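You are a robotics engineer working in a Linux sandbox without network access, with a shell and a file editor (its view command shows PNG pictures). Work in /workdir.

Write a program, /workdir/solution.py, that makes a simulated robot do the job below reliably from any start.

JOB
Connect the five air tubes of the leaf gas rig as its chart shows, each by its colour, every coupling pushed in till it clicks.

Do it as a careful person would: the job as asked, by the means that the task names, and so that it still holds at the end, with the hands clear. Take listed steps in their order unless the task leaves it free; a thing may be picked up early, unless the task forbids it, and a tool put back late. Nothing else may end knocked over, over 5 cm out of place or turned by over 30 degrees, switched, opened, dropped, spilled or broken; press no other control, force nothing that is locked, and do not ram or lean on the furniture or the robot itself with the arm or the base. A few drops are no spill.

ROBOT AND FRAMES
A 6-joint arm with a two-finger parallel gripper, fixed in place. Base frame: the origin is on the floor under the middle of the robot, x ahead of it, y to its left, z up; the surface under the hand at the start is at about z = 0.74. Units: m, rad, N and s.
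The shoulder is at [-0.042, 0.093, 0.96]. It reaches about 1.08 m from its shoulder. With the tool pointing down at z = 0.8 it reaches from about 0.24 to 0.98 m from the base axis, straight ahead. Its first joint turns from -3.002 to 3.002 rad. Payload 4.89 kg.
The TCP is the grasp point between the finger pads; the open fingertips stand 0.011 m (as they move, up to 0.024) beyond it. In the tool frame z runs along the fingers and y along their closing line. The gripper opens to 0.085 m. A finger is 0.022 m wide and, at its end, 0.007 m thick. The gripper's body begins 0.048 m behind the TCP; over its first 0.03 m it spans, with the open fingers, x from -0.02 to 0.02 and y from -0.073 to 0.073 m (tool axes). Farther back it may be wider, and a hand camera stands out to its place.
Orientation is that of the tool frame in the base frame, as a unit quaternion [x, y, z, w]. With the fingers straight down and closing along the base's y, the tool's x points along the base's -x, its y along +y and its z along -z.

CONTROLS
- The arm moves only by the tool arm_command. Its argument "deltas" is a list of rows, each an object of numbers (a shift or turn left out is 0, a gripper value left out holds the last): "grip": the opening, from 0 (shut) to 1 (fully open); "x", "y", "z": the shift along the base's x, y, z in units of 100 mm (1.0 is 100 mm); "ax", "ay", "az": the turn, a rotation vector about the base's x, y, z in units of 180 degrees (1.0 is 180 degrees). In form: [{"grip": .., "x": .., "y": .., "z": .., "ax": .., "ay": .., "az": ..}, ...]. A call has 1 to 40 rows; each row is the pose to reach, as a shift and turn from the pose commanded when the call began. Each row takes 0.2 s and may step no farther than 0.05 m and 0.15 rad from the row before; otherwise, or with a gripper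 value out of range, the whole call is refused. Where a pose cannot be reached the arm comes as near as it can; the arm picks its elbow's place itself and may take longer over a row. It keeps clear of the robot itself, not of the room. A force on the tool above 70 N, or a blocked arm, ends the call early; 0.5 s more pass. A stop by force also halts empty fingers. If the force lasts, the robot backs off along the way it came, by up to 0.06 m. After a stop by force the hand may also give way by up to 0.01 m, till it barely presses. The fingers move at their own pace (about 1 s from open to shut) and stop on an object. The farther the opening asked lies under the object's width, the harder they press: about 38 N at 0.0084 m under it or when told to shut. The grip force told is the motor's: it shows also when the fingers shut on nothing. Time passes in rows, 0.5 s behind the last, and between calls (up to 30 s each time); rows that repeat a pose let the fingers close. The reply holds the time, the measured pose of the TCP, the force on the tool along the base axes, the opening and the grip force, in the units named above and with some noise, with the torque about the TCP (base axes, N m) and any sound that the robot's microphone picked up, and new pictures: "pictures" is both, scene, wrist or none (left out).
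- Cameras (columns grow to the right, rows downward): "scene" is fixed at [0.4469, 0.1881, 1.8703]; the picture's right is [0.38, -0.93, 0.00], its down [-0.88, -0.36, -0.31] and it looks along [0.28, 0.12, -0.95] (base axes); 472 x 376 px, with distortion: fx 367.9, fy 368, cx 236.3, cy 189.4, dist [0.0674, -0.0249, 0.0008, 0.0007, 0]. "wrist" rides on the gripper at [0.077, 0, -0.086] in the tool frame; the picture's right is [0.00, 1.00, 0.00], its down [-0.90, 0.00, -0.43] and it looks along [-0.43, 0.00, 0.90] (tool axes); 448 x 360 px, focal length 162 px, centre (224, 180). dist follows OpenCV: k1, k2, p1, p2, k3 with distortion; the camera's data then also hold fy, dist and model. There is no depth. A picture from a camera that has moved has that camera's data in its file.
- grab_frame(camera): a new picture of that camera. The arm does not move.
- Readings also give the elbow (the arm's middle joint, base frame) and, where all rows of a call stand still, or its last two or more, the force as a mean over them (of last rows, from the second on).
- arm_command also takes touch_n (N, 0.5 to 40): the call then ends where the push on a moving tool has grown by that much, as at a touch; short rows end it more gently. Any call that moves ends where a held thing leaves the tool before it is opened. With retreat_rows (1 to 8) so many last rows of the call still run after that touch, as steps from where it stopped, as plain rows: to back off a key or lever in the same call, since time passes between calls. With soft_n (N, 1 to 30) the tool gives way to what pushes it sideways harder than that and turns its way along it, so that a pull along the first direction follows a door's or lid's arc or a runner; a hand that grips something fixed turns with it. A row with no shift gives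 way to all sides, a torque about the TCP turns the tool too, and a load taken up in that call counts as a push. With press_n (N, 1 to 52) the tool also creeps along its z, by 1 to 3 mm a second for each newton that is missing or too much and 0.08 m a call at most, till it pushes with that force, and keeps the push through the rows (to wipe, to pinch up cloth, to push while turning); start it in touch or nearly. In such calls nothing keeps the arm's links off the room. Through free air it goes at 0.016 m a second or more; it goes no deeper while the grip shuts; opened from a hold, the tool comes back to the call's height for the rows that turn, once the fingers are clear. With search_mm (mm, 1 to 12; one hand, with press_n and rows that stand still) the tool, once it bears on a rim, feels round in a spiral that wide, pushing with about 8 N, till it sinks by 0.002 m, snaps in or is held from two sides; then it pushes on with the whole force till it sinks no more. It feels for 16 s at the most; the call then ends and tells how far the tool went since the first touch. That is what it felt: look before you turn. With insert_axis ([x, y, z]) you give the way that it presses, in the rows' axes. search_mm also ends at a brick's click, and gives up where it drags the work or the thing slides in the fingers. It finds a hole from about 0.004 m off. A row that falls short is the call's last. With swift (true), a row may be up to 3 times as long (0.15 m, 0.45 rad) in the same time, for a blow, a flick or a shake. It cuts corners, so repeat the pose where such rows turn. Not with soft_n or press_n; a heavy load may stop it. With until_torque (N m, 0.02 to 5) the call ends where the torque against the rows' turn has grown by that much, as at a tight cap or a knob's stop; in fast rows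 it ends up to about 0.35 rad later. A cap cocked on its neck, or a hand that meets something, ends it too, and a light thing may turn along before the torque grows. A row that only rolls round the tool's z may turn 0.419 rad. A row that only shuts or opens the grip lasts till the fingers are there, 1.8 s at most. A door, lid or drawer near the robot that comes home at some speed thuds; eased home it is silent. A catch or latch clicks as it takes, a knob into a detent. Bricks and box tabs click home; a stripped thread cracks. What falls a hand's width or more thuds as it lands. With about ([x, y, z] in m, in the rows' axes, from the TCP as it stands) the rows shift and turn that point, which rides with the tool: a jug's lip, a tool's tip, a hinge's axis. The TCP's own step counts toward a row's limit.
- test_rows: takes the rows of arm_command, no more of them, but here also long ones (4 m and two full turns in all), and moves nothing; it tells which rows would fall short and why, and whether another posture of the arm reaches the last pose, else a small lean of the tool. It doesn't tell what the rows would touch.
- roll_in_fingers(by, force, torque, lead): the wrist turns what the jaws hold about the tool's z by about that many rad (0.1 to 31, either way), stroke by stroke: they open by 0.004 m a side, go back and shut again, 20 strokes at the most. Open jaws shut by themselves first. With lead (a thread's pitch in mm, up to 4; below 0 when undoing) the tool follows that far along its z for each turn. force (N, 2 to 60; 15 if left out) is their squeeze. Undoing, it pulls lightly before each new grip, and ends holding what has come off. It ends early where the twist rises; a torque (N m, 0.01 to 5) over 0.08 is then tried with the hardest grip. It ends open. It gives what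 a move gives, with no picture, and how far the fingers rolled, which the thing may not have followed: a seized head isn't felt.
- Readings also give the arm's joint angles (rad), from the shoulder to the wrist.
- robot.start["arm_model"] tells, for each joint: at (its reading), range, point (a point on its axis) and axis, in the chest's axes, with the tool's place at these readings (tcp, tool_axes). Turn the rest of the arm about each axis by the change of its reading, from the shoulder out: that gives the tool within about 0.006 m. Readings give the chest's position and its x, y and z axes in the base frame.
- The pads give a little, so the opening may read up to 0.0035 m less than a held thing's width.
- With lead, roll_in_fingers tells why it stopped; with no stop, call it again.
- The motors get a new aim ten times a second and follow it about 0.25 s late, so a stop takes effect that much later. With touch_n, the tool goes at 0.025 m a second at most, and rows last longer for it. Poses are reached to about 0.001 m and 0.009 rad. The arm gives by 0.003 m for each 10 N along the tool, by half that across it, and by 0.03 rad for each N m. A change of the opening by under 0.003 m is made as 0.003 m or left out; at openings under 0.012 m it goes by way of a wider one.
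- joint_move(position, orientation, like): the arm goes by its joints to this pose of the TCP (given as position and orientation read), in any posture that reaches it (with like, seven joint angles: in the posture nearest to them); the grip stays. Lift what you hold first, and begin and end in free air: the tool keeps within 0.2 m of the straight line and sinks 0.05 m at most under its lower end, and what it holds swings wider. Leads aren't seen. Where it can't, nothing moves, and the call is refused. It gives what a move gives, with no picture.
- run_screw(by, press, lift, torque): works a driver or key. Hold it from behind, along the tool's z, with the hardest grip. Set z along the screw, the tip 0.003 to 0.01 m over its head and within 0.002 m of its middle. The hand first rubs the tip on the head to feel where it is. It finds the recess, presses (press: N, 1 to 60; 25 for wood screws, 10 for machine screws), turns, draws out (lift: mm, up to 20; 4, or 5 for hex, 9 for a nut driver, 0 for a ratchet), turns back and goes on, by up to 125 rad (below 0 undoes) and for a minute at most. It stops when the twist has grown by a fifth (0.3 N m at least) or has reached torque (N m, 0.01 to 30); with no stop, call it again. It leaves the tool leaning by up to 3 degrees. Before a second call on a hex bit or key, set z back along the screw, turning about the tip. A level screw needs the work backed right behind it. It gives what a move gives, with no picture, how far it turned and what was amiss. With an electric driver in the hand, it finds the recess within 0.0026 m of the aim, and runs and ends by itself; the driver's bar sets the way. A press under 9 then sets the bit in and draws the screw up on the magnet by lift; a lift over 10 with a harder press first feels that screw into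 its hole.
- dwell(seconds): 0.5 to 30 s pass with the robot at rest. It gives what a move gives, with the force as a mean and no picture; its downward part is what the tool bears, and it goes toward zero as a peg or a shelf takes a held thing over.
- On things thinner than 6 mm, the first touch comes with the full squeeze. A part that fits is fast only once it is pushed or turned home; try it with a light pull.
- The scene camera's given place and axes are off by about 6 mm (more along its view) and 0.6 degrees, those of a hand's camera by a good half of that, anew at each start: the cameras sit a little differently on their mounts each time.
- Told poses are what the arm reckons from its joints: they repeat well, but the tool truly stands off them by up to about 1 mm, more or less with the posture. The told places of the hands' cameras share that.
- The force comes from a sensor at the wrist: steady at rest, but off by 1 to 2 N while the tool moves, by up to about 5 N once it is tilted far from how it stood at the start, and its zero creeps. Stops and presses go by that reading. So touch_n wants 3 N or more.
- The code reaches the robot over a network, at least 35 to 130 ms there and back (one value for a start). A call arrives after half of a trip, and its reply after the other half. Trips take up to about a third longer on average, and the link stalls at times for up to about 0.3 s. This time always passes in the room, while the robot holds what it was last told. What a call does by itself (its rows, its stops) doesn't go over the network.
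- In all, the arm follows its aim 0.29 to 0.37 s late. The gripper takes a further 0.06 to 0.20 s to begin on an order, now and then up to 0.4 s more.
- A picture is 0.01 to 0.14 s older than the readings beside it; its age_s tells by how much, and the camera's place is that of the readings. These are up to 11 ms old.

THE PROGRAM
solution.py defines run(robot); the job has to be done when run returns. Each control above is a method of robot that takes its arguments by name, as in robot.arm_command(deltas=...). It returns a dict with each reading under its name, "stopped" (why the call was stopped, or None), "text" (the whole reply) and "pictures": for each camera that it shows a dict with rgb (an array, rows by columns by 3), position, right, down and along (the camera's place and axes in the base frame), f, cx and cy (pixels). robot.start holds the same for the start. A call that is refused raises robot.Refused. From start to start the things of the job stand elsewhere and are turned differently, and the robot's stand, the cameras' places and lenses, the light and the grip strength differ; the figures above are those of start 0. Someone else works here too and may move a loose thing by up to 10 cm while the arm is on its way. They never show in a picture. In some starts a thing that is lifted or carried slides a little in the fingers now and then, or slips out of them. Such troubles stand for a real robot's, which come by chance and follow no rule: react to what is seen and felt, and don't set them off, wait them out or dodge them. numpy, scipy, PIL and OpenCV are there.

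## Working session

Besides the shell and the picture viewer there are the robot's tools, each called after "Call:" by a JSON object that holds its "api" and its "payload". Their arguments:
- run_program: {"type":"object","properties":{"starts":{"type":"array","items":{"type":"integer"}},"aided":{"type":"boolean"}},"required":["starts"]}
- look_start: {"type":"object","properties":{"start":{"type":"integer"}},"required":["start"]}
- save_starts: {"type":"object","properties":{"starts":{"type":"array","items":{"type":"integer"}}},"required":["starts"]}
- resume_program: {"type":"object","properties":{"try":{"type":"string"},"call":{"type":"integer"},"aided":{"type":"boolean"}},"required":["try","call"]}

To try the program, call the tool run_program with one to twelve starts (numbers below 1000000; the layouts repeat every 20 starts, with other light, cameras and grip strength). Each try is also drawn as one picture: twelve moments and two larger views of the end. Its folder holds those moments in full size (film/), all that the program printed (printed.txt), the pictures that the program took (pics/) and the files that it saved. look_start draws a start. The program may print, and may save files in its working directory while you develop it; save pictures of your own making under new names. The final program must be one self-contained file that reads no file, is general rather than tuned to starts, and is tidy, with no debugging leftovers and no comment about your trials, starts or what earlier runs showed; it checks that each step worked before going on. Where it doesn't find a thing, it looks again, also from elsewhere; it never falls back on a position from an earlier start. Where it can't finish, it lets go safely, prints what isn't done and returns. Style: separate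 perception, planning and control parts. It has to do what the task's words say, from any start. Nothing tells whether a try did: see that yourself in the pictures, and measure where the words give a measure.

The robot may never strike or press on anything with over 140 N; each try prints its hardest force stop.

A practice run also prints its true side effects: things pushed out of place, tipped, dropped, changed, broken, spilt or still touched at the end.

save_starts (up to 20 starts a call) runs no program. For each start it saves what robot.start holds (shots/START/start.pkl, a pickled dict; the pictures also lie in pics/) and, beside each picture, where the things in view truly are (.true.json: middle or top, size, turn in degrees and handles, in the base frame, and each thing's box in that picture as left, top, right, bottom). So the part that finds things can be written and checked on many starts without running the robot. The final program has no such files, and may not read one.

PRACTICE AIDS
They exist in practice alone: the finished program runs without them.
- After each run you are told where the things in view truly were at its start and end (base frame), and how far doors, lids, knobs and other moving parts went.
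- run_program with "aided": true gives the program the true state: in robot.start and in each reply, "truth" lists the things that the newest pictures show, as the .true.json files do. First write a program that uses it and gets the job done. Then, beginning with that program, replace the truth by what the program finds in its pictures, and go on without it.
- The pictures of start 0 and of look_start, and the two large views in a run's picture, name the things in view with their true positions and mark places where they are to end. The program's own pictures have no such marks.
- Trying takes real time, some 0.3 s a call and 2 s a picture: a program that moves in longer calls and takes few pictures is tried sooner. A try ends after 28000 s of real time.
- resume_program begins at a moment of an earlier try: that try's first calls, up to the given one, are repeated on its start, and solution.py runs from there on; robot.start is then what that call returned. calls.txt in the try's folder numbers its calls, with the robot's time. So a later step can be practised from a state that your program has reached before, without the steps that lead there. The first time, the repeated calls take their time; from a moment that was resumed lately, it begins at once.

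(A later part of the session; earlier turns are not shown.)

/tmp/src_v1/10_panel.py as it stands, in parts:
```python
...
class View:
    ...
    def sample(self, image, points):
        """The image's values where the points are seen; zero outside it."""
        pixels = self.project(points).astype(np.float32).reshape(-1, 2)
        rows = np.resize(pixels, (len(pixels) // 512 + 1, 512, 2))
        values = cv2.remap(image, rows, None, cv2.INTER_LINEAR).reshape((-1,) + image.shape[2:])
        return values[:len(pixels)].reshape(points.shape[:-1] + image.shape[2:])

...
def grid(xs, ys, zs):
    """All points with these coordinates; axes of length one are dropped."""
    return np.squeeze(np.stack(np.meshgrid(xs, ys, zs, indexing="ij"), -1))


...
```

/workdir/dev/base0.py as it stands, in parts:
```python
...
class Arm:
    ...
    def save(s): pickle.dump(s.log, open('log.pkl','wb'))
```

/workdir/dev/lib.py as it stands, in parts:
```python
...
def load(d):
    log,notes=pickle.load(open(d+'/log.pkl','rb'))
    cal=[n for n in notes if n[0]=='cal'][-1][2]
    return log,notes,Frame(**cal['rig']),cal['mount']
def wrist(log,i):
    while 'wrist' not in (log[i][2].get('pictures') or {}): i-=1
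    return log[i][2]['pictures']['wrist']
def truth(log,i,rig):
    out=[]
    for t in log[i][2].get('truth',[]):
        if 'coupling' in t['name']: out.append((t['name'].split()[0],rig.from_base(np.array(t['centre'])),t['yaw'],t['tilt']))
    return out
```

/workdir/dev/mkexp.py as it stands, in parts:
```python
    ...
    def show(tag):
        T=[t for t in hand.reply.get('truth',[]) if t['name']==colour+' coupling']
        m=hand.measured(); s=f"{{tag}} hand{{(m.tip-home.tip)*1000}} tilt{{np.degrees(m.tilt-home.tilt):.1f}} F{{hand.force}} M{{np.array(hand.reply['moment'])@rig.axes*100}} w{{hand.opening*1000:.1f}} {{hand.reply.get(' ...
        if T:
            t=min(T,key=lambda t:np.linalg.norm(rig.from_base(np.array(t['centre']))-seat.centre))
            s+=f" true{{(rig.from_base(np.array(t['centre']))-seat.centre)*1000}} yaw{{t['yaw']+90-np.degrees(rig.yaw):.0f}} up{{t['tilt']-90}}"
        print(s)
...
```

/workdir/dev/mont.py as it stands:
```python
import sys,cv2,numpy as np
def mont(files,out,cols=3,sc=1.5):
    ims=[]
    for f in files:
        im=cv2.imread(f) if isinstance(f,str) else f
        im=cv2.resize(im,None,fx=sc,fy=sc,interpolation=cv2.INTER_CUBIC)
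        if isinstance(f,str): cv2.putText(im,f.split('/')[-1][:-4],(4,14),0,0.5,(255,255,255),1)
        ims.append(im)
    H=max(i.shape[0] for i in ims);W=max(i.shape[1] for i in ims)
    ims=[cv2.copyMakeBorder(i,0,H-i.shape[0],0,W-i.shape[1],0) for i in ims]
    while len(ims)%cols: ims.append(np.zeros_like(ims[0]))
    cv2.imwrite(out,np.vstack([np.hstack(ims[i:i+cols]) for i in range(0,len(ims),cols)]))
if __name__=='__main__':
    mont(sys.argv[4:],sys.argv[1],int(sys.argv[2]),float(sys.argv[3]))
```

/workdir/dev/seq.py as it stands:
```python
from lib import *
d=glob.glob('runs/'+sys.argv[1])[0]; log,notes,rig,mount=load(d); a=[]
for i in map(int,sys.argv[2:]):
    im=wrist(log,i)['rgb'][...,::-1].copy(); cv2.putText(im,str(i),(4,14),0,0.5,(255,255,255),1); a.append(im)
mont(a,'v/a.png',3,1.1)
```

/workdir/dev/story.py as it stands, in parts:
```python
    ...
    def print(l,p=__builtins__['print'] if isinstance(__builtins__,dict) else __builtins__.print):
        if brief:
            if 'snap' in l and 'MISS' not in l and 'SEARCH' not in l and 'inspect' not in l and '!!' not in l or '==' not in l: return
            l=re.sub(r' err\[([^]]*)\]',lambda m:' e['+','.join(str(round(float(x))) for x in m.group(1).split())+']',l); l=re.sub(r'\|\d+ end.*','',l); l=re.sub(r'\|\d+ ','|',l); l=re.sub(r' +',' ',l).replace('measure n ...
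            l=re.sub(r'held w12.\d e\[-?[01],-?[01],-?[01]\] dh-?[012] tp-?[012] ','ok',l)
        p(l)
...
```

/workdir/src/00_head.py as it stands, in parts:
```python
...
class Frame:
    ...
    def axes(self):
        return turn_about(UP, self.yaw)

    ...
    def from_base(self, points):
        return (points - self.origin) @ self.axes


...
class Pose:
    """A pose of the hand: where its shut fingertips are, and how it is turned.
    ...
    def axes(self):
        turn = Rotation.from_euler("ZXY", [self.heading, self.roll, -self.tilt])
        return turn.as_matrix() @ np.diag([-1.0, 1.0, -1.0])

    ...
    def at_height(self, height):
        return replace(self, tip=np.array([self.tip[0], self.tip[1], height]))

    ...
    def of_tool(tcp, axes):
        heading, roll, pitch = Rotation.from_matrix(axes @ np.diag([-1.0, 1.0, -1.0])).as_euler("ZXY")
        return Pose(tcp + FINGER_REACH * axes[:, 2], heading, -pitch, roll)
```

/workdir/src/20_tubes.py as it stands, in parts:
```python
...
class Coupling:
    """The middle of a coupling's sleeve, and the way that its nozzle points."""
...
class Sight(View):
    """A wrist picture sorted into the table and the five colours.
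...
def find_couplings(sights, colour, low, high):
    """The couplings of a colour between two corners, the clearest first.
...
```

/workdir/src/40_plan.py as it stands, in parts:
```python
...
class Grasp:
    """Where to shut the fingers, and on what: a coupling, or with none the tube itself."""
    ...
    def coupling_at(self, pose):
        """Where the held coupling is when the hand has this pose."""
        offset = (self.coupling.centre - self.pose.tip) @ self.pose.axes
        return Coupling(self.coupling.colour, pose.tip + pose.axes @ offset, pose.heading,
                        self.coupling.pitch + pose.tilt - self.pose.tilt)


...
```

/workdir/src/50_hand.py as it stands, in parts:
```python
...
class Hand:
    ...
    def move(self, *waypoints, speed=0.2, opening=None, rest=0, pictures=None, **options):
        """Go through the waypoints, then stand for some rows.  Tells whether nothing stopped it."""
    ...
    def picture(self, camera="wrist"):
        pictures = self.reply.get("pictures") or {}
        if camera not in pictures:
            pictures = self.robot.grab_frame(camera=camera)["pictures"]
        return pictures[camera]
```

View /workdir/v/ends.png

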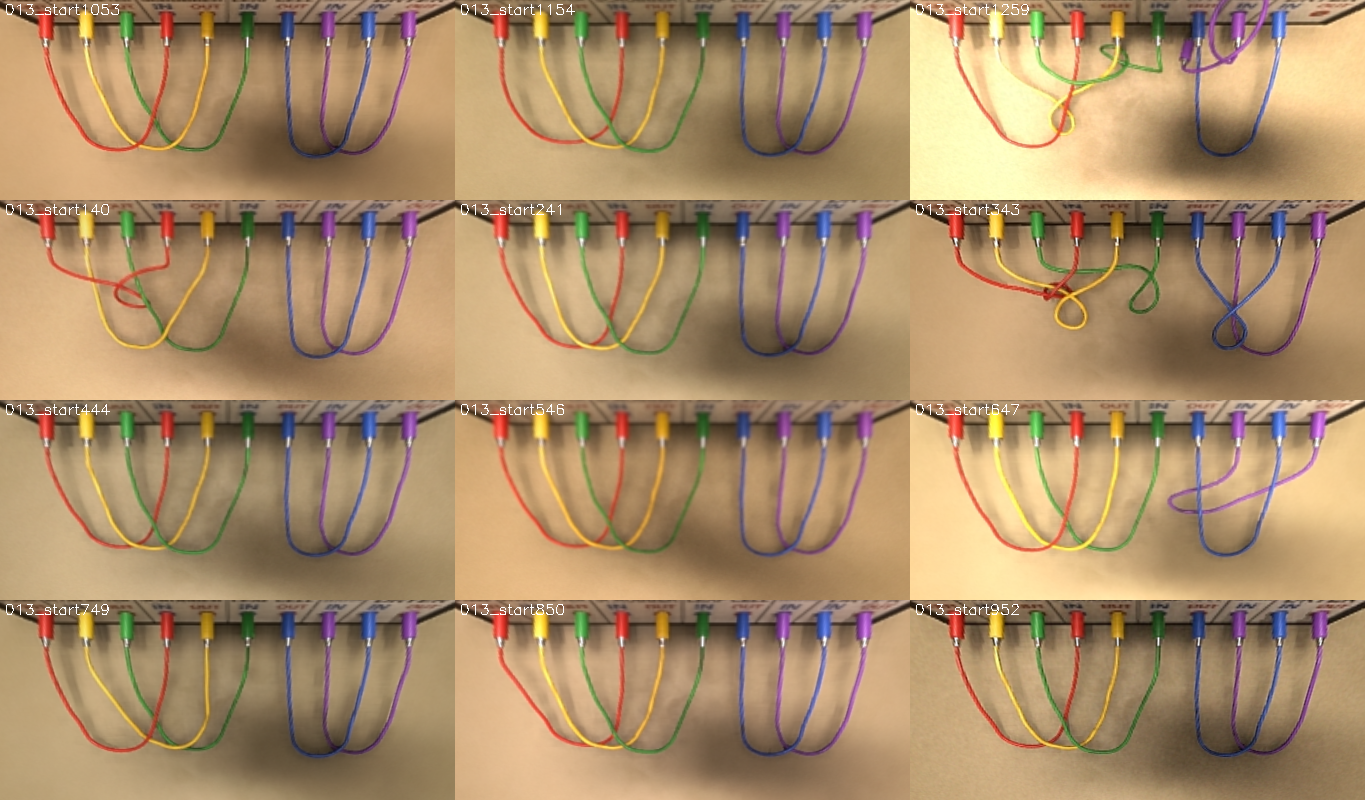

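```bash
cd /workdir && python3 dev/story.py '013_start343' | cut -c1-420 | sed 's/snap.*//' ; python3 dev/story.py '013_start1259' | cut -c1-420 | sed 's/snap.*//'; cat dev/lib.py
```

```text
 |1 first {'rings': 9} |7 rings {'n': [9, 8, 7, 6, 6, 7, 7], 'misfit': np.float64(0.04313357884873881)} |10 survey {'red': 2, 'yellow': 2, 'green': 2, 'blue': 2, 'purple': 2}
[10] == purple |14 measure n3 [-0.1   -0.031  0.007] h112 p0 err[ 0.7 -0.4  0.3] dh-0 tp0 |14 grasp tilt16 o0.03 cost0.0 port9 aside0.03 c0.0 |20 take short0.0 w12.9 True |26 held w12.9 err[-1.1  0.2  0.2] dh-0 tp-1 |34 
[37] == purple |41 measure n3 [-0.095 -0.095  0.008] h40 p-2 err[-0.6  0.2 -0.4] dh-0 tp0 |41 grasp tilt16 o0.03 cost0.0 port7 asideNone c0.0 |46 take short0.0 w12.9 True |49 held w12.9 err[-0.9 -0.1 -0.9] dh-1 tp0 |57 
[60] == blue |64 measure n3 [-0.022  0.43   0.007] h27 p0 err[-0.9 -0.5 -0.2] dh-0 tp0 |64 grasp tilt16 o0.03 cost0.0 port8 aside0.09 c0.0 |69 take short0.0 w12.9 True |75 held w12.9 err[-1.2 -0.1 -1. ] dh-0 tp0 |83 
[86] == blue |90 measure n3 [-0.114 -0.062  0.01 ] h90 p-12 err[-0.4  1.1 -0.1] dh-3 tp10 |90 grasp tilt4 o0.03 cost0.0 port6 asideNone c0.0 |95 take short0.0 w12.9 True |98 held w12.9 err[-0.1 -0.1  0.8] dh0 tp-2 |108 
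[111] == green |115 measure n3 [ 0.115 -0.408  0.008] h-11 p-3 err[-0.1  1.1 -0.3] dh1 tp2 |115 grasp tilt32 o0.03 cost1.0 port2 aside-0.0 c0.0 |120 take short0.0 w12.9 True |126 held w12.9 err[ 0.4  0.2 -0.7] dh0 tp0 |135 
[138] == green |140 drag pinch [-0.053  0.07   0.   ] h23 c0.1 -> [-0.108  0.166  0.   ] h23 |145 take short0.0 w2.7 True
[149] == green |153 measure n3 [-0.047  0.134  0.008] h19 p1 err[-0.2  0.5  0.2] dh-0 tp0 |153 grasp tilt24 o0.03 cost0.4 port5 asideNone c0.0 |158 take short0.0 w12.9 True |161 held w12.9 err[ 0.6  0.1 -1. ] dh-1 tp0 |170 
[173] == yellow |177 measure n3 [-0.064  0.337  0.007] h26 p-3 err[-0.3  0.4  0. ] dh1 tp0 |177 grasp tilt16 o0.03 cost0.0 port4 aside0.12 c0.0 |182 take short0.0 w12.9 True |187 held w12.9 err[-0.5 -0.1 -1.2] dh0 tp0 |196 
[199] == yellow |203 measure n3 [-0.116  0.114  0.006] h104 p-2 err[-0.2 -0.2 -1.9] dh1 tp0 |203 grasp tilt16 o0.03 cost0.0 port1 asideNone c0.0 |209 take short0.0 w12.9 True |212 held w12.9 err[-0.7  0.  -0.8] dh-0 tp0 |220 
[223] == red |227 measure n3 [ 0.105 -0.355  0.009] h20 p-5 err[-0.8  0.8  0.8] dh-2 tp0 |227 grasp None port3 aside0.12 c0.0 |230 measure n3 [ 0.075 -0.312  0.008] h23 p-0 err[-0.4  0.5 -0.4] dh0 tp0 |230 grasp tilt16 o0.03 cost0.0 port0 aside0.09 c0.0 |235 take short0.0 w12.9 True |241 held w12.9 err[-0.2 -0.1 -0.2] dh0 tp0 |250 
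[253] == red |257 measure n3 [-0.107  0.267  0.007] h101 p0 err[ 0.1 -0.1 -1. ] dh-0 tp0 |257 grasp tilt16 o0.03 cost0.0 port3 asideNone c0.0 |262 take short0.0 w12.9 True |265 held w12.9 err[-0.1  0.1 -1.7] dh0 tp0 |274 
 |1 first {'rings': 6} |7 rings {'n': [6, 7, 6, 6, 6, 6, 8], 'misfit': np.float64(0.07187124848795179)} |10 survey {'red': 2, 'yellow': 2, 'green': 1, 'blue': 2, 'purple': 2}
[10] == red |14 measure n3 [-0.058 -0.192  0.006] h-1 p2 err[-0.9  0.3 -1.4] dh0 tp0 |14 grasp tilt16 o0.03 cost0.1 port0 aside-0.03 c0.0 |19 take short0.0 w13.0 True |24 held w13.0 err[-1.7  0.7 -1.1] dh0 tp0 |32 
[35] == red |39 measure n3 [-0.073  0.099  0.005] h-29 p1 err[-1.5  0.6 -2.5] dh0 tp0 |39 grasp tilt16 o0.03 cost0.0 port3 asideNone c0.0 |44 take short0.0 w13.0 True |47 held w13.0 err[-1.6 -0.3 -0.3] dh-0 tp0 |55 
[58] == yellow |62 measure n3 [-0.135  0.313  0.006] h39 p-1 err[-0.6  0.2 -0.8] dh1 tp0 |62 grasp tilt16 o0.03 cost0.0 port4 aside0.06 c0.0 |67 take short0.0 w13.0 True |72 held w13.0 err[-0.2 -0.4 -0.6] dh0 tp0 |81 
[84] == yellow |88 measure n2 [-0.082  0.091  0.007] h89 p-5 err[-0.7 -0.3 -1.2] dh0 tp0 |88 grasp tilt0 o0.03 cost4.3 port1 asideNone c0.0 |89 drag coupling [-0.082  0.094  0.001] h-91 c4.3 -> [-0.102  0.129  0.001] h-136 |94 take short0.0 w13.0 True
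[98] == yellow |103 measure n3 [-0.106  0.123  0.006] h87 p-3 err[-0.8 -1.  -1. ] dh-1 tp0 |103 grasp tilt16 o0.03 cost0.0 port1 asideNone c0.0 |108 take short0.0 w13.0 True |111 held w13.0 err[-0.5  0.2 -0.5] dh-1 tp0 |120 
[123] == purple |125 drag pinch [-0.111 -0.138  0.   ] h57 c1.9 -> [-0.146 -0.118  0.   ] h57 |130 take short0.0 w3.2 True
[134] == purple |139 measure n3 [-0.082 -0.048  0.007] h56 p-3 err[-1.1 -0.3 -0.9] dh1 tp0 |139 grasp tilt16 o0.03 cost0.0 port7 aside-0.03 c0.0 |144 take short0.0 w13.0 True |149 held w13.0 err[-2.   0.3 -0.8] dh0 tp0 |157 
[160] == purple |164 measure n3 [-0.126 -0.158  0.007] h-55 p1 err[-1.2  0.5 -1.3] dh-0 tp0 |164 grasp tilt16 o0.03 cost0.0 port9 asideNone c0.0 |169 take short0.0 w13.0 True |172 held w13.0 err[-1.1 -0.4 -1.1] dh-0 tp0 |180 
[183] == green |187 measure n2 [ 0.105 -0.402  0.007] h15 p-1 err[-1.   0.5  0.3] dh1 tp0 |187 grasp tilt16 o0.03 cost0.0 port2 aside0.12 c0.0 |192 take short0.0 w13.0 True |198 held w13.0 err[-0.8  0.5  0. ] dh0 tp-1 |207 
[210] == green |214 measure n3 [-0.125  0.207  0.009] h97 p-5 err[-0.5 -0.5 -0.4] dh-1 tp6 |214 grasp tilt11 o0.03 cost0.0 port5 asideNone c0.0 |219 take short0.0 w13.0 True |222 held w13.0 err[-0.4 -0.3  1.2] dh-1 tp2 |231 
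[234] == blue |238 measure n3 [0.104 0.32  0.006] h6 p2 err[-0.1 -0.3 -0.9] dh1 tp0 |238 grasp tilt16 o0.03 cost0.0 port6 aside-0.12 c0.0 |243 take short0.0 w13.0 True |249 held w13.0 err[-0.9  0.2 -0.7] dh-0 tp-1 |257 
[260] == blue |264 measure n3 [-0.132 -0.174  0.007] h-60 p2 err[-1.   0.9 -1.4] dh-0 tp0 |264 grasp tilt16 o0.03 cost1.1 port8 asideNone c0.0 |269 take short0.0 w13.0 True |272 held w13.0 err[-0.7  0.4 -0.8] dh-0 tp0 |280 
import numpy as _n; _n.set_printoptions(suppress=True,linewidth=200)
import sys,glob,pickle,numpy as np,cv2
sys.path.insert(0,'/workdir/dev')
from mont import mont
src=''.join(open(f).read() for f in sorted(glob.glob('/workdir/src/*.py')))
exec(compile(src,'src','exec'))
def note(*a,**k): pass
def load(d):
    log,notes=pickle.load(open(d+'/log.pkl','rb'))
    cal=[n for n in notes if n[0]=='cal'][-1][2]
    return log,notes,Frame(**cal['rig']),cal['mount']
def wrist(log,i):
    while 'wrist' not in (log[i][2].get('pictures') or {}): i-=1
    return log[i][2]['pictures']['wrist']
def truth(log,i,rig):
    out=[]
    for t in log[i][2].get('truth',[]):
        if 'coupling' in t['name']: out.append((t['name'].split()[0],rig.from_base(np.array(t['centre'])),t['yaw'],t['tilt']))
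    return out
```

```bash
cd /workdir && python3 dev/seq.py 013_start343 61 112 174 224 8 10; python3 - <<'E'
import sys; sys.path.insert(0,'dev')
from lib import *
d='runs/013_start343'; log,notes,rig,mount=load(d)
for t,i,k in notes:
    if t=='search': print(i,k)
    if t=='survey':
        for c,v in k['loose'].items(): print(c,[(x['centre'].round(3),round(np.degrees(x['heading']))) for x in v])
E
```

```text
red [(array([ 0.107, -0.356,  0.006]), 37), (array([ 0.074, -0.313,  0.006]), 39)]
yellow [(array([-0.064,  0.337,  0.006]), 25), (array([-0.04 ,  0.289,  0.006]), 29)]
green [(array([ 0.114, -0.465,  0.006]), -8), (array([ 0.115, -0.408,  0.007]), -10)]
blue [(array([-0.023,  0.43 ,  0.006]), 26), (array([0.002, 0.382, 0.006]), 27)]
purple [(array([-0.15 , -0.051,  0.007]), 111), (array([-0.1  , -0.031,  0.007]), 112)]
11 {'colour': 'purple', 'n': 2, 'k': 0}
38 {'colour': 'purple', 'n': 1, 'k': 0}
61 {'colour': 'blue', 'n': 1, 'k': 0}
87 {'colour': 'blue', 'n': 1, 'k': 0}
112 {'colour': 'green', 'n': 2, 'k': 0}
139 {'colour': 'green', 'n': 1, 'k': 0}
150 {'colour': 'green', 'n': 1, 'k': 0}
174 {'colour': 'yellow', 'n': 1, 'k': 0}
200 {'colour': 'yellow', 'n': 1, 'k': 0}
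224 {'colour': 'red', 'n': 2, 'k': 0}
254 {'colour': 'red', 'n': 1, 'k': 0}
```

View /workdir/v/a.png

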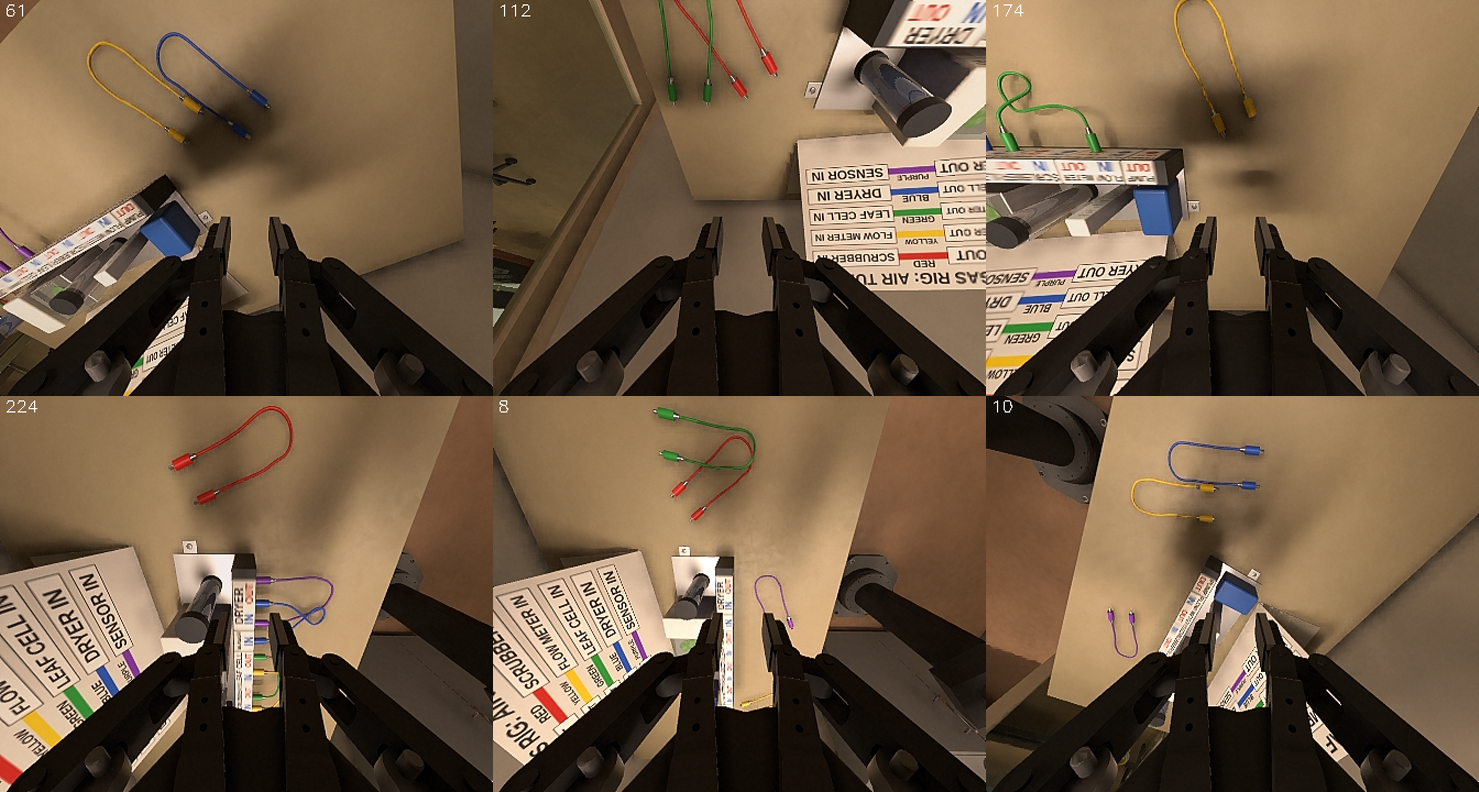

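```bash
cd /workdir && python3 - <<'E'
import sys; sys.path.insert(0,'dev')
from lib import *
d='runs/013_start343'; log,notes,rig,mount=load(d)
cal=[n for n in notes if n[0]=='cal'][-1][2]
for i,colour in ((61,'blue'),(174,'yellow')):
    s=Sight(wrist(log,i),rig,mount,cal['table'])
    f=find_couplings([s],colour,s.position-.4,s.position+.4)
    for c in f:
        around = c.centre + grid(*[np.linspace(-0.03, 0.03, 7)] * 2, 0.0)
        print(i,c.centre.round(3),s.sample(s.table,around).mean())
    for t in truth(log,i,rig):
        if t[0]==colour: print(' T',t[1].round(3),s.sample(s.solid[colour],t[1][None]),s.sample(s.rgb,t[1][None]),s.sample(s.rgb,t[1][None]+[0.02,0.02,0]),cal['table'])
rows=[]
for d in sorted(glob.glob('runs/010*')+glob.glob('runs/013*')):
    log,notes,rig,mount=load(d)
    for t,i,k in notes:
        if t=='grasp' and k['grasp'] and k['grasp']['cost']>0.15:
            g=k['grasp']; lean=round(np.degrees(g['pose']['tilt']-g['coupling']['pitch']))
            base={16:0,24:.3,12:.3,32:1}.get(lean,4)+(0.4 if g['opening']<.025 else 0)
            if g['cost']-base>0.15: rows.append(f"{d[5:8]}_{d.split('start')[1]}@{i}{g['coupling']['colour'][0]}{'1' if k['aside'] is not None else '2'}:{g['cost']-base:.1f}")
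print(' '.join(rows))
E
```

```text
61 [-0.023  0.43   0.007] 0.6229472
61 [0.001 0.381 0.006] 0.07653061
 T [-0.021  0.43   0.007] [1.] [[40 49 83]] [[88 69 48]] [1.2383721 1.0146137 0.7471042]
 T [0.002 0.381 0.007] [1.] [[12 22 44]] [[52 40 24]] [1.2383721 1.0146137 0.7471042]
174 [-0.064  0.336  0.006] 0.513074
174 [-0.041  0.289  0.006] 0.12968351
 T [-0.064  0.337  0.007] [1.] [[100  66   4]] [[86 68 46]] [1.2383721 1.0146137 0.7471042]
 T [-0.041  0.288  0.007] [1.] [[82 54  3]] [[47 34 20]] [1.2383721 1.0146137 0.7471042]
010_12@37r2:12.1 010_12@51r2:12.0 010_2@38p2:0.8 010_3@122g1:1.3 010_6@128b2:3.1 010_6@142b2:1.9 013_1154@14r1:0.6 013_1259@88y2:0.3 013_1259@264b2:1.1 013_140@205y2:1.4 013_444@238b2:3.4 013_444@252b2:0.5 013_647@193y1:1.2 013_647@210y1:5.3 013_647@220y1:0.8 013_749@65b1:1.0
```

```bash
cd /workdir && python3 dev/seq.py 013_start647 170 181 182 183 184 193
```

```text
(no output)
```

View /workdir/v/a.png

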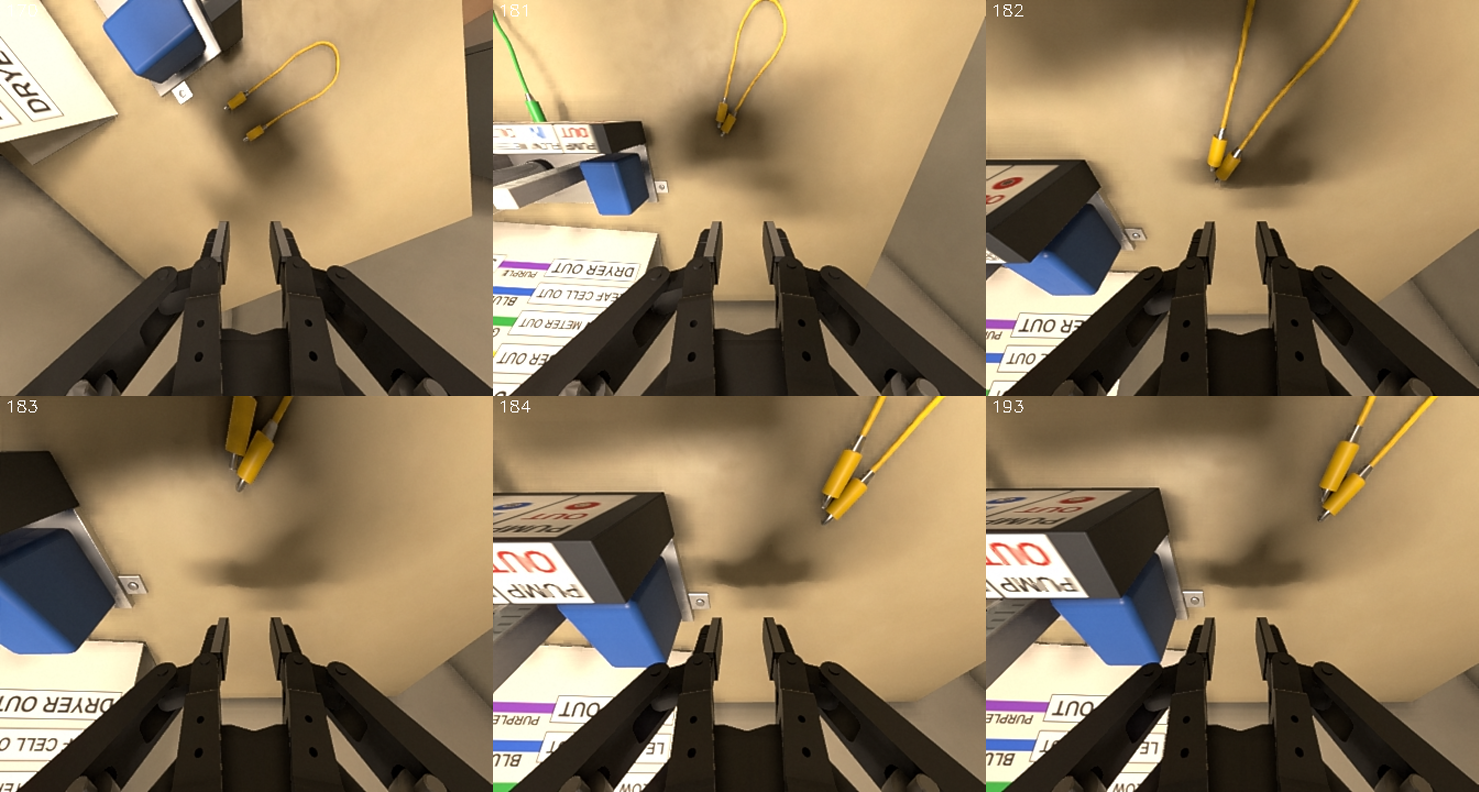

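```bash
cd /workdir && python3 - <<'E'
import sys; sys.path.insert(0,'dev')
from lib import *
d='runs/013_start140'; log,notes,rig,mount=load(d)
for i in range(236,285):
    n,kw,r=log[i]
    p=Pose.of_tool(rig.from_base(np.array(r['position'])),rig.axes.T@Rotation.from_quat(r['orientation']).as_matrix())
    print(i,(p.tip*1000).round(1),np.degrees([p.heading,p.tilt,p.roll]).round(1),(np.array(r.get('mean force') or r['force'])@rig.axes).round(1),(np.array(r['moment'])@rig.axes*100).round(0),r['grip_width'],r['gripper_force'],r.get('heard') or '', [(t[1]*1000).round(1) for t in truth(log,i,rig) if t[0]=='red'] if r.get('pictures') else '')
E
python3 dev/seq.py 013_start140 242 285
```

```text
236 [   5.6 -341.1    4.4] [-16.9  15.9  -0.3] [-0.1 -0.3 -0.1] [ 4. -1.  4.] 0.0128 32.8  
237 [   5.6 -340.7   34.3] [-16.9  15.9  -0.3] [-0.1 -0.2 -0.6] [ 2. -2.  0.] 0.0128 32.4  
238 [-59.6 183.6 330.2] [-0.1 16.4  0.2] [-0.4 -0.1 -0.7] [-0. -7.  0.] 0.0128 33.4  
239 [-59.5 183.6 330.2] [-0.1 16.4  0.2] [-0.3 -0.  -0.7] [ 3. -7.  2.] 0.0128 33.0  
240 [-60.4 183.  269.5] [-0.  16.  -0.2] [ 0.2 -0.6 -0.7] [9. 2. 4.] 0.0128 32.8  
241 [-56.1  62.5  62.3] [-0.  16.  -0.2] [ 0.1  0.1 -0.7] [0. 1. 3.] 0.0128 32.8  
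242 [-56.1  62.6  62.2] [-0.  16.  -0.2] [-0.1  0.  -0.8] [-1. -1.  2.] 0.0128 33.0  [array([-125.2,  181.5,    7.2]), array([-53.1,  62.7,  63.2])]
243 [-35.3  63.2  37.8] [-0.  16.  -0.2] [ 0.2 -0.4 -0.4] [4. 4. 2.] 0.0128 32.6  
244 [-30.2  63.1  37.4] [-0.  16.  -0.2] [-0.9 -0.6 -0.3] [  6. -12.   5.] 0.0128 32.6  
245 [-24.   63.1  37.7] [-0.  16.  -0.2] [-1.5  0.1  0.6] [11. -3.  6.] 0.0128 32.6  
246 [-22.4  63.2  37.7] [-0.1 16.   0.2] [-5.1 -0.6  0.5] [5. 1. 2.] 0.0128 33.1  
247 [-21.6  63.2  37.8] [-0.2 15.9  0.2] [-7.4 -0.3  0.6] [4. 7. 2.] 0.0128 32.7  
248 [-20.1  63.3  38. ] [-0.1 15.8  0.2] [-10.1  -0.5   1.2] [ 4. 13.  1.] 0.0128 32.6  
249 [-19.8  63.3  38.1] [-0.1 15.5  0.3] [-13.3   0.3   0.8] [10. 23.  5.] 0.0128 32.9  
250 [-19.3  63.2  38.2] [-0.1 15.3  0.3] [-17.6   0.5   1.4] [ 6. 31.  5.] 0.0128 32.7  
251 [-18.9  63.2  37.9] [-0.3 15.1  0.2] [-20.6  -0.7   1.5] [ 4. 37.  1.] 0.0128 32.7  
252 [-18.4  63.2  37.8] [-0.2 14.8  0.4] [-24.    0.4   0.4] [ 4. 54.  4.] 0.0128 32.8  
253 [-17.4  63.4  38.1] [-0.2 14.7  0.3] [-25.3   0.6   0.9] [-1. 59.  4.] 0.0128 33.0  
254 [-16.2  63.2  38.3] [-0.3 14.6  0.2] [-25.9  -1.1   1.6] [-2. 62.  1.] 0.0128 32.9  
255 [-14.2  63.4  39. ] [-0.2 14.7  0.3] [-24.4  -0.5   1.1] [ 2. 64.  1.] 0.0128 32.7  
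256 [-12.1  63.3  39.5] [-0.2 14.7  0.4] [-23.9   0.6   1.5] [ 1. 52.  1.] 0.0124 32.6  
257 [-28.8  63.9  42. ] [-0.1 16.3  0.2] [-0.1 -0.6 -0.3] [11. -1.  5.] 0.0124 33.0  
258 [-29.6  63.2  38.8] [-0.  19.9 -0.1] [ 0.4 -0.3 -0.3] [7. 3. 6.] 0.0124 33.1  
259 [-23.2  63.2  38.6] [-0.1 20.2  0.3] [-0.4 -0.5 -0.8] [ 6. -4.  4.] 0.0124 32.9  
260 [-21.1  62.7  38.9] [-0.1 20.2  0.3] [-0.3 -0.3 -0.4] [ 6. -1.  3.] 0.0124 32.4  
261 [-19.5  62.7  38.7] [-0.  19.9 -0.1] [-0.1 -0.4 -0.8] [ 5. -5.  3.] 0.0124 33.1  
262 [-16.9  63.2  38.6] [-0.  19.9 -0.1] [-1.5  0.1 -0.2] [3. 3. 4.] 0.0124 33.2  
263 [-16.3  63.3  38.5] [-0.  19.9 -0.1] [-3.8 -0.2  1.4] [ 7. -3.  5.] 0.0124 32.9  
264 [-15.2  62.9  38.7] [-0.  19.6 -0.2] [-6.8  0.9  0.2] [ 8. 10.  8.] 0.0124 32.4  
265 [-14.9  62.8  38.7] [ 0.3 19.7 -0. ] [-10.6  -0.1   0.7] [ 4. 17.  5.] 0.0124 33.0  
266 [-14.8  62.8  38.7] [ 0.3 19.6 -0.1] [-14.   -0.8   1.2] [ 3. 24.  3.] 0.0124 32.8  
267 [-14.9  63.1  38.9] [ 0.2 18.9  0.1] [-18.7  -0.4   0.5] [ 4. 35.  5.] 0.0124 33.1  
268 [-14.8  63.1  38.8] [ 0.2 18.9  0.1] [-19.6  -0.3   0.6] [ 6. 37.  6.] 0.0124 33.4  
269 [-14.   63.1  38. ] [ 0.2 18.7  0.2] [-24.2  -0.3  -0.9] [ 9. 48.  7.] 0.0124 32.9  
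270 [-13.2  63.   37.9] [ 0.3 18.4  0.1] [-26.7  -1.   -1. ] [ 6. 57.  7.] 0.0124 32.5  
271 [-29.5  63.1  40. ] [ 0.3 20.1  0.1] [ 0.3 -0.4 -0.7] [7. 1. 4.] 0.0124 32.8  
272 [-30.   63.3  34.1] [ 0.4 16.2  0.2] [-0.5 -0.3 -0.5] [ 4. -8.  4.] 0.0124 32.7  
273 [-23.2  63.   34.4] [ 0.4 16.2  0.2] [-0.7 -0.4 -0.9] [  6. -11.   3.] 0.0124 33.5  
274 [-22.   63.1  34.6] [-0.2 15.8 -0.2] [-0.3 -0.4 -0.7] [ 4. -4.  3.] 0.0124 32.8  
275 [-19.2  63.   34.4] [-0.2 15.8 -0.2] [-0.7 -0.5 -0.5] [  1. -11.   4.] 0.0124 32.9  
276 [-17.1  62.9  34.4] [-0.1 16.1  0.2] [-0.8 -0.3 -0.3] [  5. -11.   5.] 0.0124 33.0  
277 [-16.2  62.9  34.4] [-0.1 16.   0.2] [-2.6 -1.  -0.4] [ 4. -1.  3.] 0.0124 32.4  
278 [-16.1  62.7  34.5] [ 0.2 15.6 -0.2] [-10.2  -0.4   0.1] [ 0. 14.  1.] 0.0124 33.1  
279 [-16.1  62.7  34.5] [ 0.2 15.3 -0.1] [-14.7  -0.8   0.7] [ 4. 23.  2.] 0.0124 32.6  
280 [-16.   62.7  33.9] [ 0.  15.  -0.1] [-18.   -1.   -0.7] [ 1. 37.  0.] 0.0124 32.5  
281 [-15.9  62.7  33.8] [ 0.2 14.8  0. ] [-20.6  -0.   -0.5] [ 2. 42.  3.] 0.0124 33.1  
282 [-10.1  62.5  36. ] [ 0.2 15.6 -0.2] [-8.7 -0.6  1.9] [10.  3.  5.] 0.0 26.5  
283 [-29.9  62.6  34.7] [ 0.2 16.2  0.2] [-0.1 -0.4 -0.4] [ 7. -1.  3.] 0.0 26.9  
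284 [-30.   62.7  34.7] [ 0.2 16.2  0.2] [ 0.2 -0.2 -0.5] [4. 2. 2.] 0.03 0.0  
```

View /workdir/v/a.png

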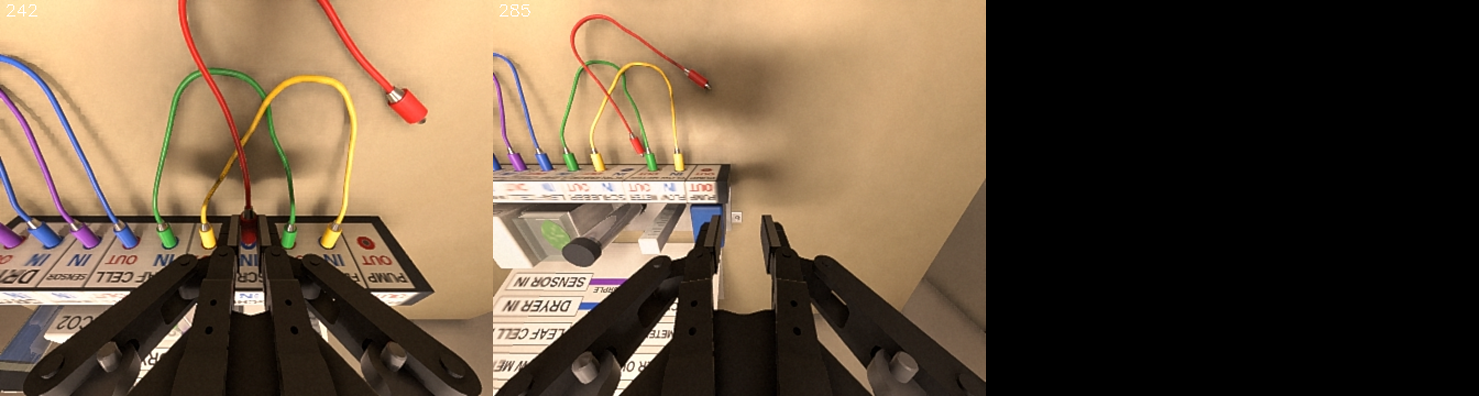

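```bash
cd /workdir && cat > dev/pushes.py <<'E'
from lib import *
R=[]
for d in sorted(sum([glob.glob('runs/'+a) for a in sys.argv[1:]],[])):
    log,notes,rig,mount=load(d); h=None
    for tag,i,k in notes:
        if tag=='held':
            r=log[i][2]; g=k['grasp']; G=Grasp(Pose(**g['pose']),0,0,Coupling(**g['coupling']))
            p=Pose.of_tool(rig.from_base(np.array(r['position'])),rig.axes.T@Rotation.from_quat(r['orientation']).as_matrix()); c=G.coupling_at(p)
            T=[t for t in truth(log,i,rig) if t[0]==c.colour]
            if T:
                t=min(T,key=lambda t:np.linalg.norm(t[1]-c.centre)); h=[*((t[1]-c.centre)*1000),t[3]-90-np.degrees(c.pitch),r['gripper_force']]
        if tag=='pushed' and h:
            tr=k['trail']; R.append(h+[len(tr),tr[-2][1] if k['ok'] else 30,k['give'][1]*1000,k['give'][2]*1000]); h=None
R=np.array(R); print(len(R)); print('cols dx dy dz up grip n peak gy gz'); print(R.mean(0).round(2)); print(R.std(0).round(2))
for n in sorted(set(R[:,5])): print(n,(R[:,5]==n).sum(),R[R[:,5]==n].mean(0).round(1))
print(R[R[:,5]>=8].round(1))
E
python3 dev/pushes.py '013*'
```

```text
121
cols dx dy dz up grip n peak gy gz
[ 0.57  0.01  0.3   0.12 35.5   6.41 16.69  0.13  1.44]
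[0.63 0.33 0.64 1.21 4.13 0.92 2.56 0.62 0.64]
1.0 1 [ 2.3  0.1 -1.6 -5.2 33.2  1.  30.   0.   0. ]
6.0 74 [ 0.7  0.   0.3  0.1 35.8  6.  15.5  0.2  1.3]
7.0 43 [ 0.4 -0.1  0.4  0.  35.2  7.  17.7  0.1  1.7]
8.0 1 [ 0.1  0.1 -0.8  1.8 33.6  8.  22.   0.1  1.8]
10.0 1 [ 0.6  0.2 -0.1  8.8 28.2 10.  30.  -0.   0.5]
12.0 1 [ 0.   0.1 -1.5  2.  33.  12.  30.   0.8  4.6]
[[ 0.   0.1 -1.5  2.  33.  12.  30.   0.8  4.6]
 [ 0.1  0.1 -0.8  1.8 33.6  8.  22.   0.1  1.8]
 [ 0.6  0.2 -0.1  8.8 28.2 10.  30.  -0.   0.5]]
```

```bash
cd /workdir && python3 - <<'E'
import sys; sys.path.insert(0,'dev')
from lib import *
d='runs/013_start1259'; log,notes,rig,mount=load(d)
for i in range(268,290):
    n,kw,r=log[i]
    p=Pose.of_tool(rig.from_base(np.array(r['position'])),rig.axes.T@Rotation.from_quat(r['orientation']).as_matrix())
    print(i,(p.tip*1000).round(0),np.degrees([p.heading,p.tilt]).round(0),(np.array(r.get('mean force') or r['force'])@rig.axes).round(1),r['grip_width'],r.get('heard') or '')
E
cat > /tmp/b.py <<'E'
import PIL.Image as I
ims=[]
hand.move(rest=2,pictures='wrist'); ims.append(hand.picture()['rgb']); show('a')
for h in (0.12,0.15,0.18,0.21,0.24):
    hand.move(hand.pose.at_height(h),speed=0.1,rest=3,pictures='wrist'); ims.append(hand.picture()['rgb']); show(str(h))
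I.fromarray(np.vstack([np.hstack(ims[:3]),np.hstack(ims[3:])])).save('rise.png')
E
python3 dev/mkexp.py 013_start1259 283 /tmp/b.py; sed -n 282,286p runs/013_start1259/calls.txt | cut -c1-200
```

```text
268 [-133. -172.    4.] [-61.  16.] [ 1.2 -0.6  1.2] 0.0302 
269 [-133. -172.    4.] [-61.  16.] [ 1.2 -0.6  1.5] 0.013 
270 [-133. -172.   33.] [-61.  16.] [ 1.1 -0.4  0.4] 0.013 
271 [ -55. -146.   63.] [-0. 16.] [1.1 0.4 0.9] 0.013 
272 [ -55. -146.   63.] [-0. 16.] [1.1 0.4 1. ] 0.013 
273 [ -35. -147.   37.] [-0. 16.] [1.6 0.4 1.3] 0.013 
274 [ -30. -147.   37.] [-0. 16.] [1.2 0.4 0.9] 0.013 
275 [ -25. -147.   38.] [-0. 16.] [-1.6 -0.2  1.7] 0.013 
276 [ -23. -147.   38.] [ 0. 16.] [-6.1 -0.   2.7] 0.013 
277 [ -22. -147.   38.] [ 0. 15.] [-8.1 -0.   2.5] 0.013 
278 [ -21. -147.   38.] [ 0. 15.] [-11.7   0.2   1.5] 0.013 
279 [ -20. -147.   38.] [ 0. 15.] [-15.6   0.7   2.2] 0.013 
280 [ -16. -147.   38.] [ 0. 15.] [-9.4  0.8  1.1] 0.013 snap
281 [ -16. -147.   38.] [ 0. 15.] [-0.6  2.5  1.7] 0.013 
282 [ -16. -148.   38.] [ 0. 15.] [0.8 1.1 0.8] 0.0295 
283 [ -31. -148.   91.] [ 0. 15.] [ 0.9  0.4 -0.4] 0.0295 
284 [   3. -169.  113.] [ 0. 15.] [-0.7  1.  -2.4] 0.0295 
285 [  2. -85. 113.] [-0. 15.] [-0.4 -2.8 -2. ] 0.0299 
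286 [  3.  -0. 114.] [ 0. 15.] [ 0.8 -0.9  0.1] 0.0295 pop
287 [  3.  85. 114.] [ 0. 15.] [1.3 0.3 0.7] 0.0295 
288 [  3. 170. 114.] [ 0. 15.] [1.4 0.2 1.3] 0.0295 
289 [-23.   0. 210.] [0. 0.] [0.7 0.1 0.2] 0.0295 
282 603.1 s arm_command
283 604.8 s arm_command
284 606.7 s arm_command
285 608.8 s arm_command
286 611.0 s arm_command
```

Call:
{"api": "resume_program", "payload": {"try": "013_start1259", "call": 283, "aided": true}}

```text
start 1259: the program ran to its end; ended at 616 s after 6 calls; force stops 0; side effects: none; picture: runs/014_start1259/film.png
truly, at the start (base frame, m): red tube middle [0.559, 0.18, 0.743]; red coupling middle [0.605, 0.262, 0.746], turned -46.0 degrees; red coupling middle [0.643, 0.224, 0.746], turned -46.0 degrees; yellow tube middle [0.208, 0.471, 0.743]; yellow coupling middle [0.192, 0.564, 0.746], turned -6.0 degrees; yellow coupling middle [0.245, 0.558, 0.746], turned -6.0 degrees; green tube middle [0.847, 0.136, 0.743]; green coupling middle [0.869, 0.229, 0.746], turned -30.0 degrees; green coupling middle [0.916, 0.202, 0.746], turned -30.0 degrees; blue tube middle [0.317, 0.651, 0.743]; blue coupling middle [0.355, 0.738, 0.746], turned -40.0 degrees; blue coupling middle [0.397, 0.704, 0.746], turned -40.0 degrees; purple tube middle [0.565, 0.291, 0.743]; purple coupling middle [0.507, 0.356, 0.746], turned 25.0 degrees; purple coupling middle [0.555, 0.378, 0.746], turned 26.0 degrees; tube chart middle [0.75, 0.569, 0.873], turned -42.0 degrees
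truly, at the end (base frame, m): red tube middle [0.351, 0.46, 0.761]; red coupling middle [0.367, 0.563, 0.78], turned -45.0 degrees; red coupling middle [0.455, 0.474, 0.78], turned -45.0 degrees; yellow tube middle [0.39, 0.441, 0.763]; yellow coupling middle [0.485, 0.445, 0.78], turned -45.0 degrees; yellow coupling middle [0.397, 0.534, 0.78], turned -45.0 degrees; green tube middle [0.451, 0.425, 0.766]; green coupling middle [0.426, 0.504, 0.78], turned -45.0 degrees; green coupling middle [0.515, 0.415, 0.78], turned -45.0 degrees; blue tube middle [0.513, 0.294, 0.761]; blue coupling middle [0.545, 0.385, 0.78], turned -45.0 degrees; blue coupling middle [0.604, 0.326, 0.78], turned -45.0 degrees; purple tube middle [0.568, 0.288, 0.812]; purple coupling middle [0.575, 0.355, 0.78], turned -45.0 degrees; purple coupling middle [0.633, 0.295, 0.78], turned -45.0 degrees; tube chart middle [0.75, 0.569, 0.873], turned -42.0 degrees
a hand[-14.6  -1.3  53.5] tilt-0.8 F[ 1.1  0.4 -0.4] M[-5.6 24.  -6. ] w29.5 None true[0.4 0.3 0.9] yaw-0 up-1
0.12 hand[-14.7  -0.6  82.5] tilt-0.7 F[ 0.7 -0.3 -1.4] M[-0.7 26.2 -5. ] w29.5 None true[0.4 0.3 0.9] yaw-0 up-1
0.15 hand[-14.6  -1.  112.6] tilt-0.8 F[1.5 0.3 0.6] M[-6.3 23.3 -2. ] w29.5 None true[0.4 0.3 0.9] yaw-0 up-1
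0.18 hand[-14.7  -1.1 142.6] tilt-0.8 F[1.4 0.4 0.8] M[-6.3 23.3 -4. ] w29.5 None true[0.4 0.3 0.9] yaw-0 up-1
0.21 hand[-14.7  -1.  172.5] tilt-0.8 F[1.3 0.4 0.7] M[-7.7 21.9 -4. ] w29.5 None true[0.4 0.3 0.9] yaw-0 up-1
0.24 hand[-14.8  -0.7 203.2] tilt-0.8 F[1.5 0.3 0.3] M[ 1.5 26.9  0. ] w29.5 None true[0.4 0.3 0.9] yaw-0 up-1
```

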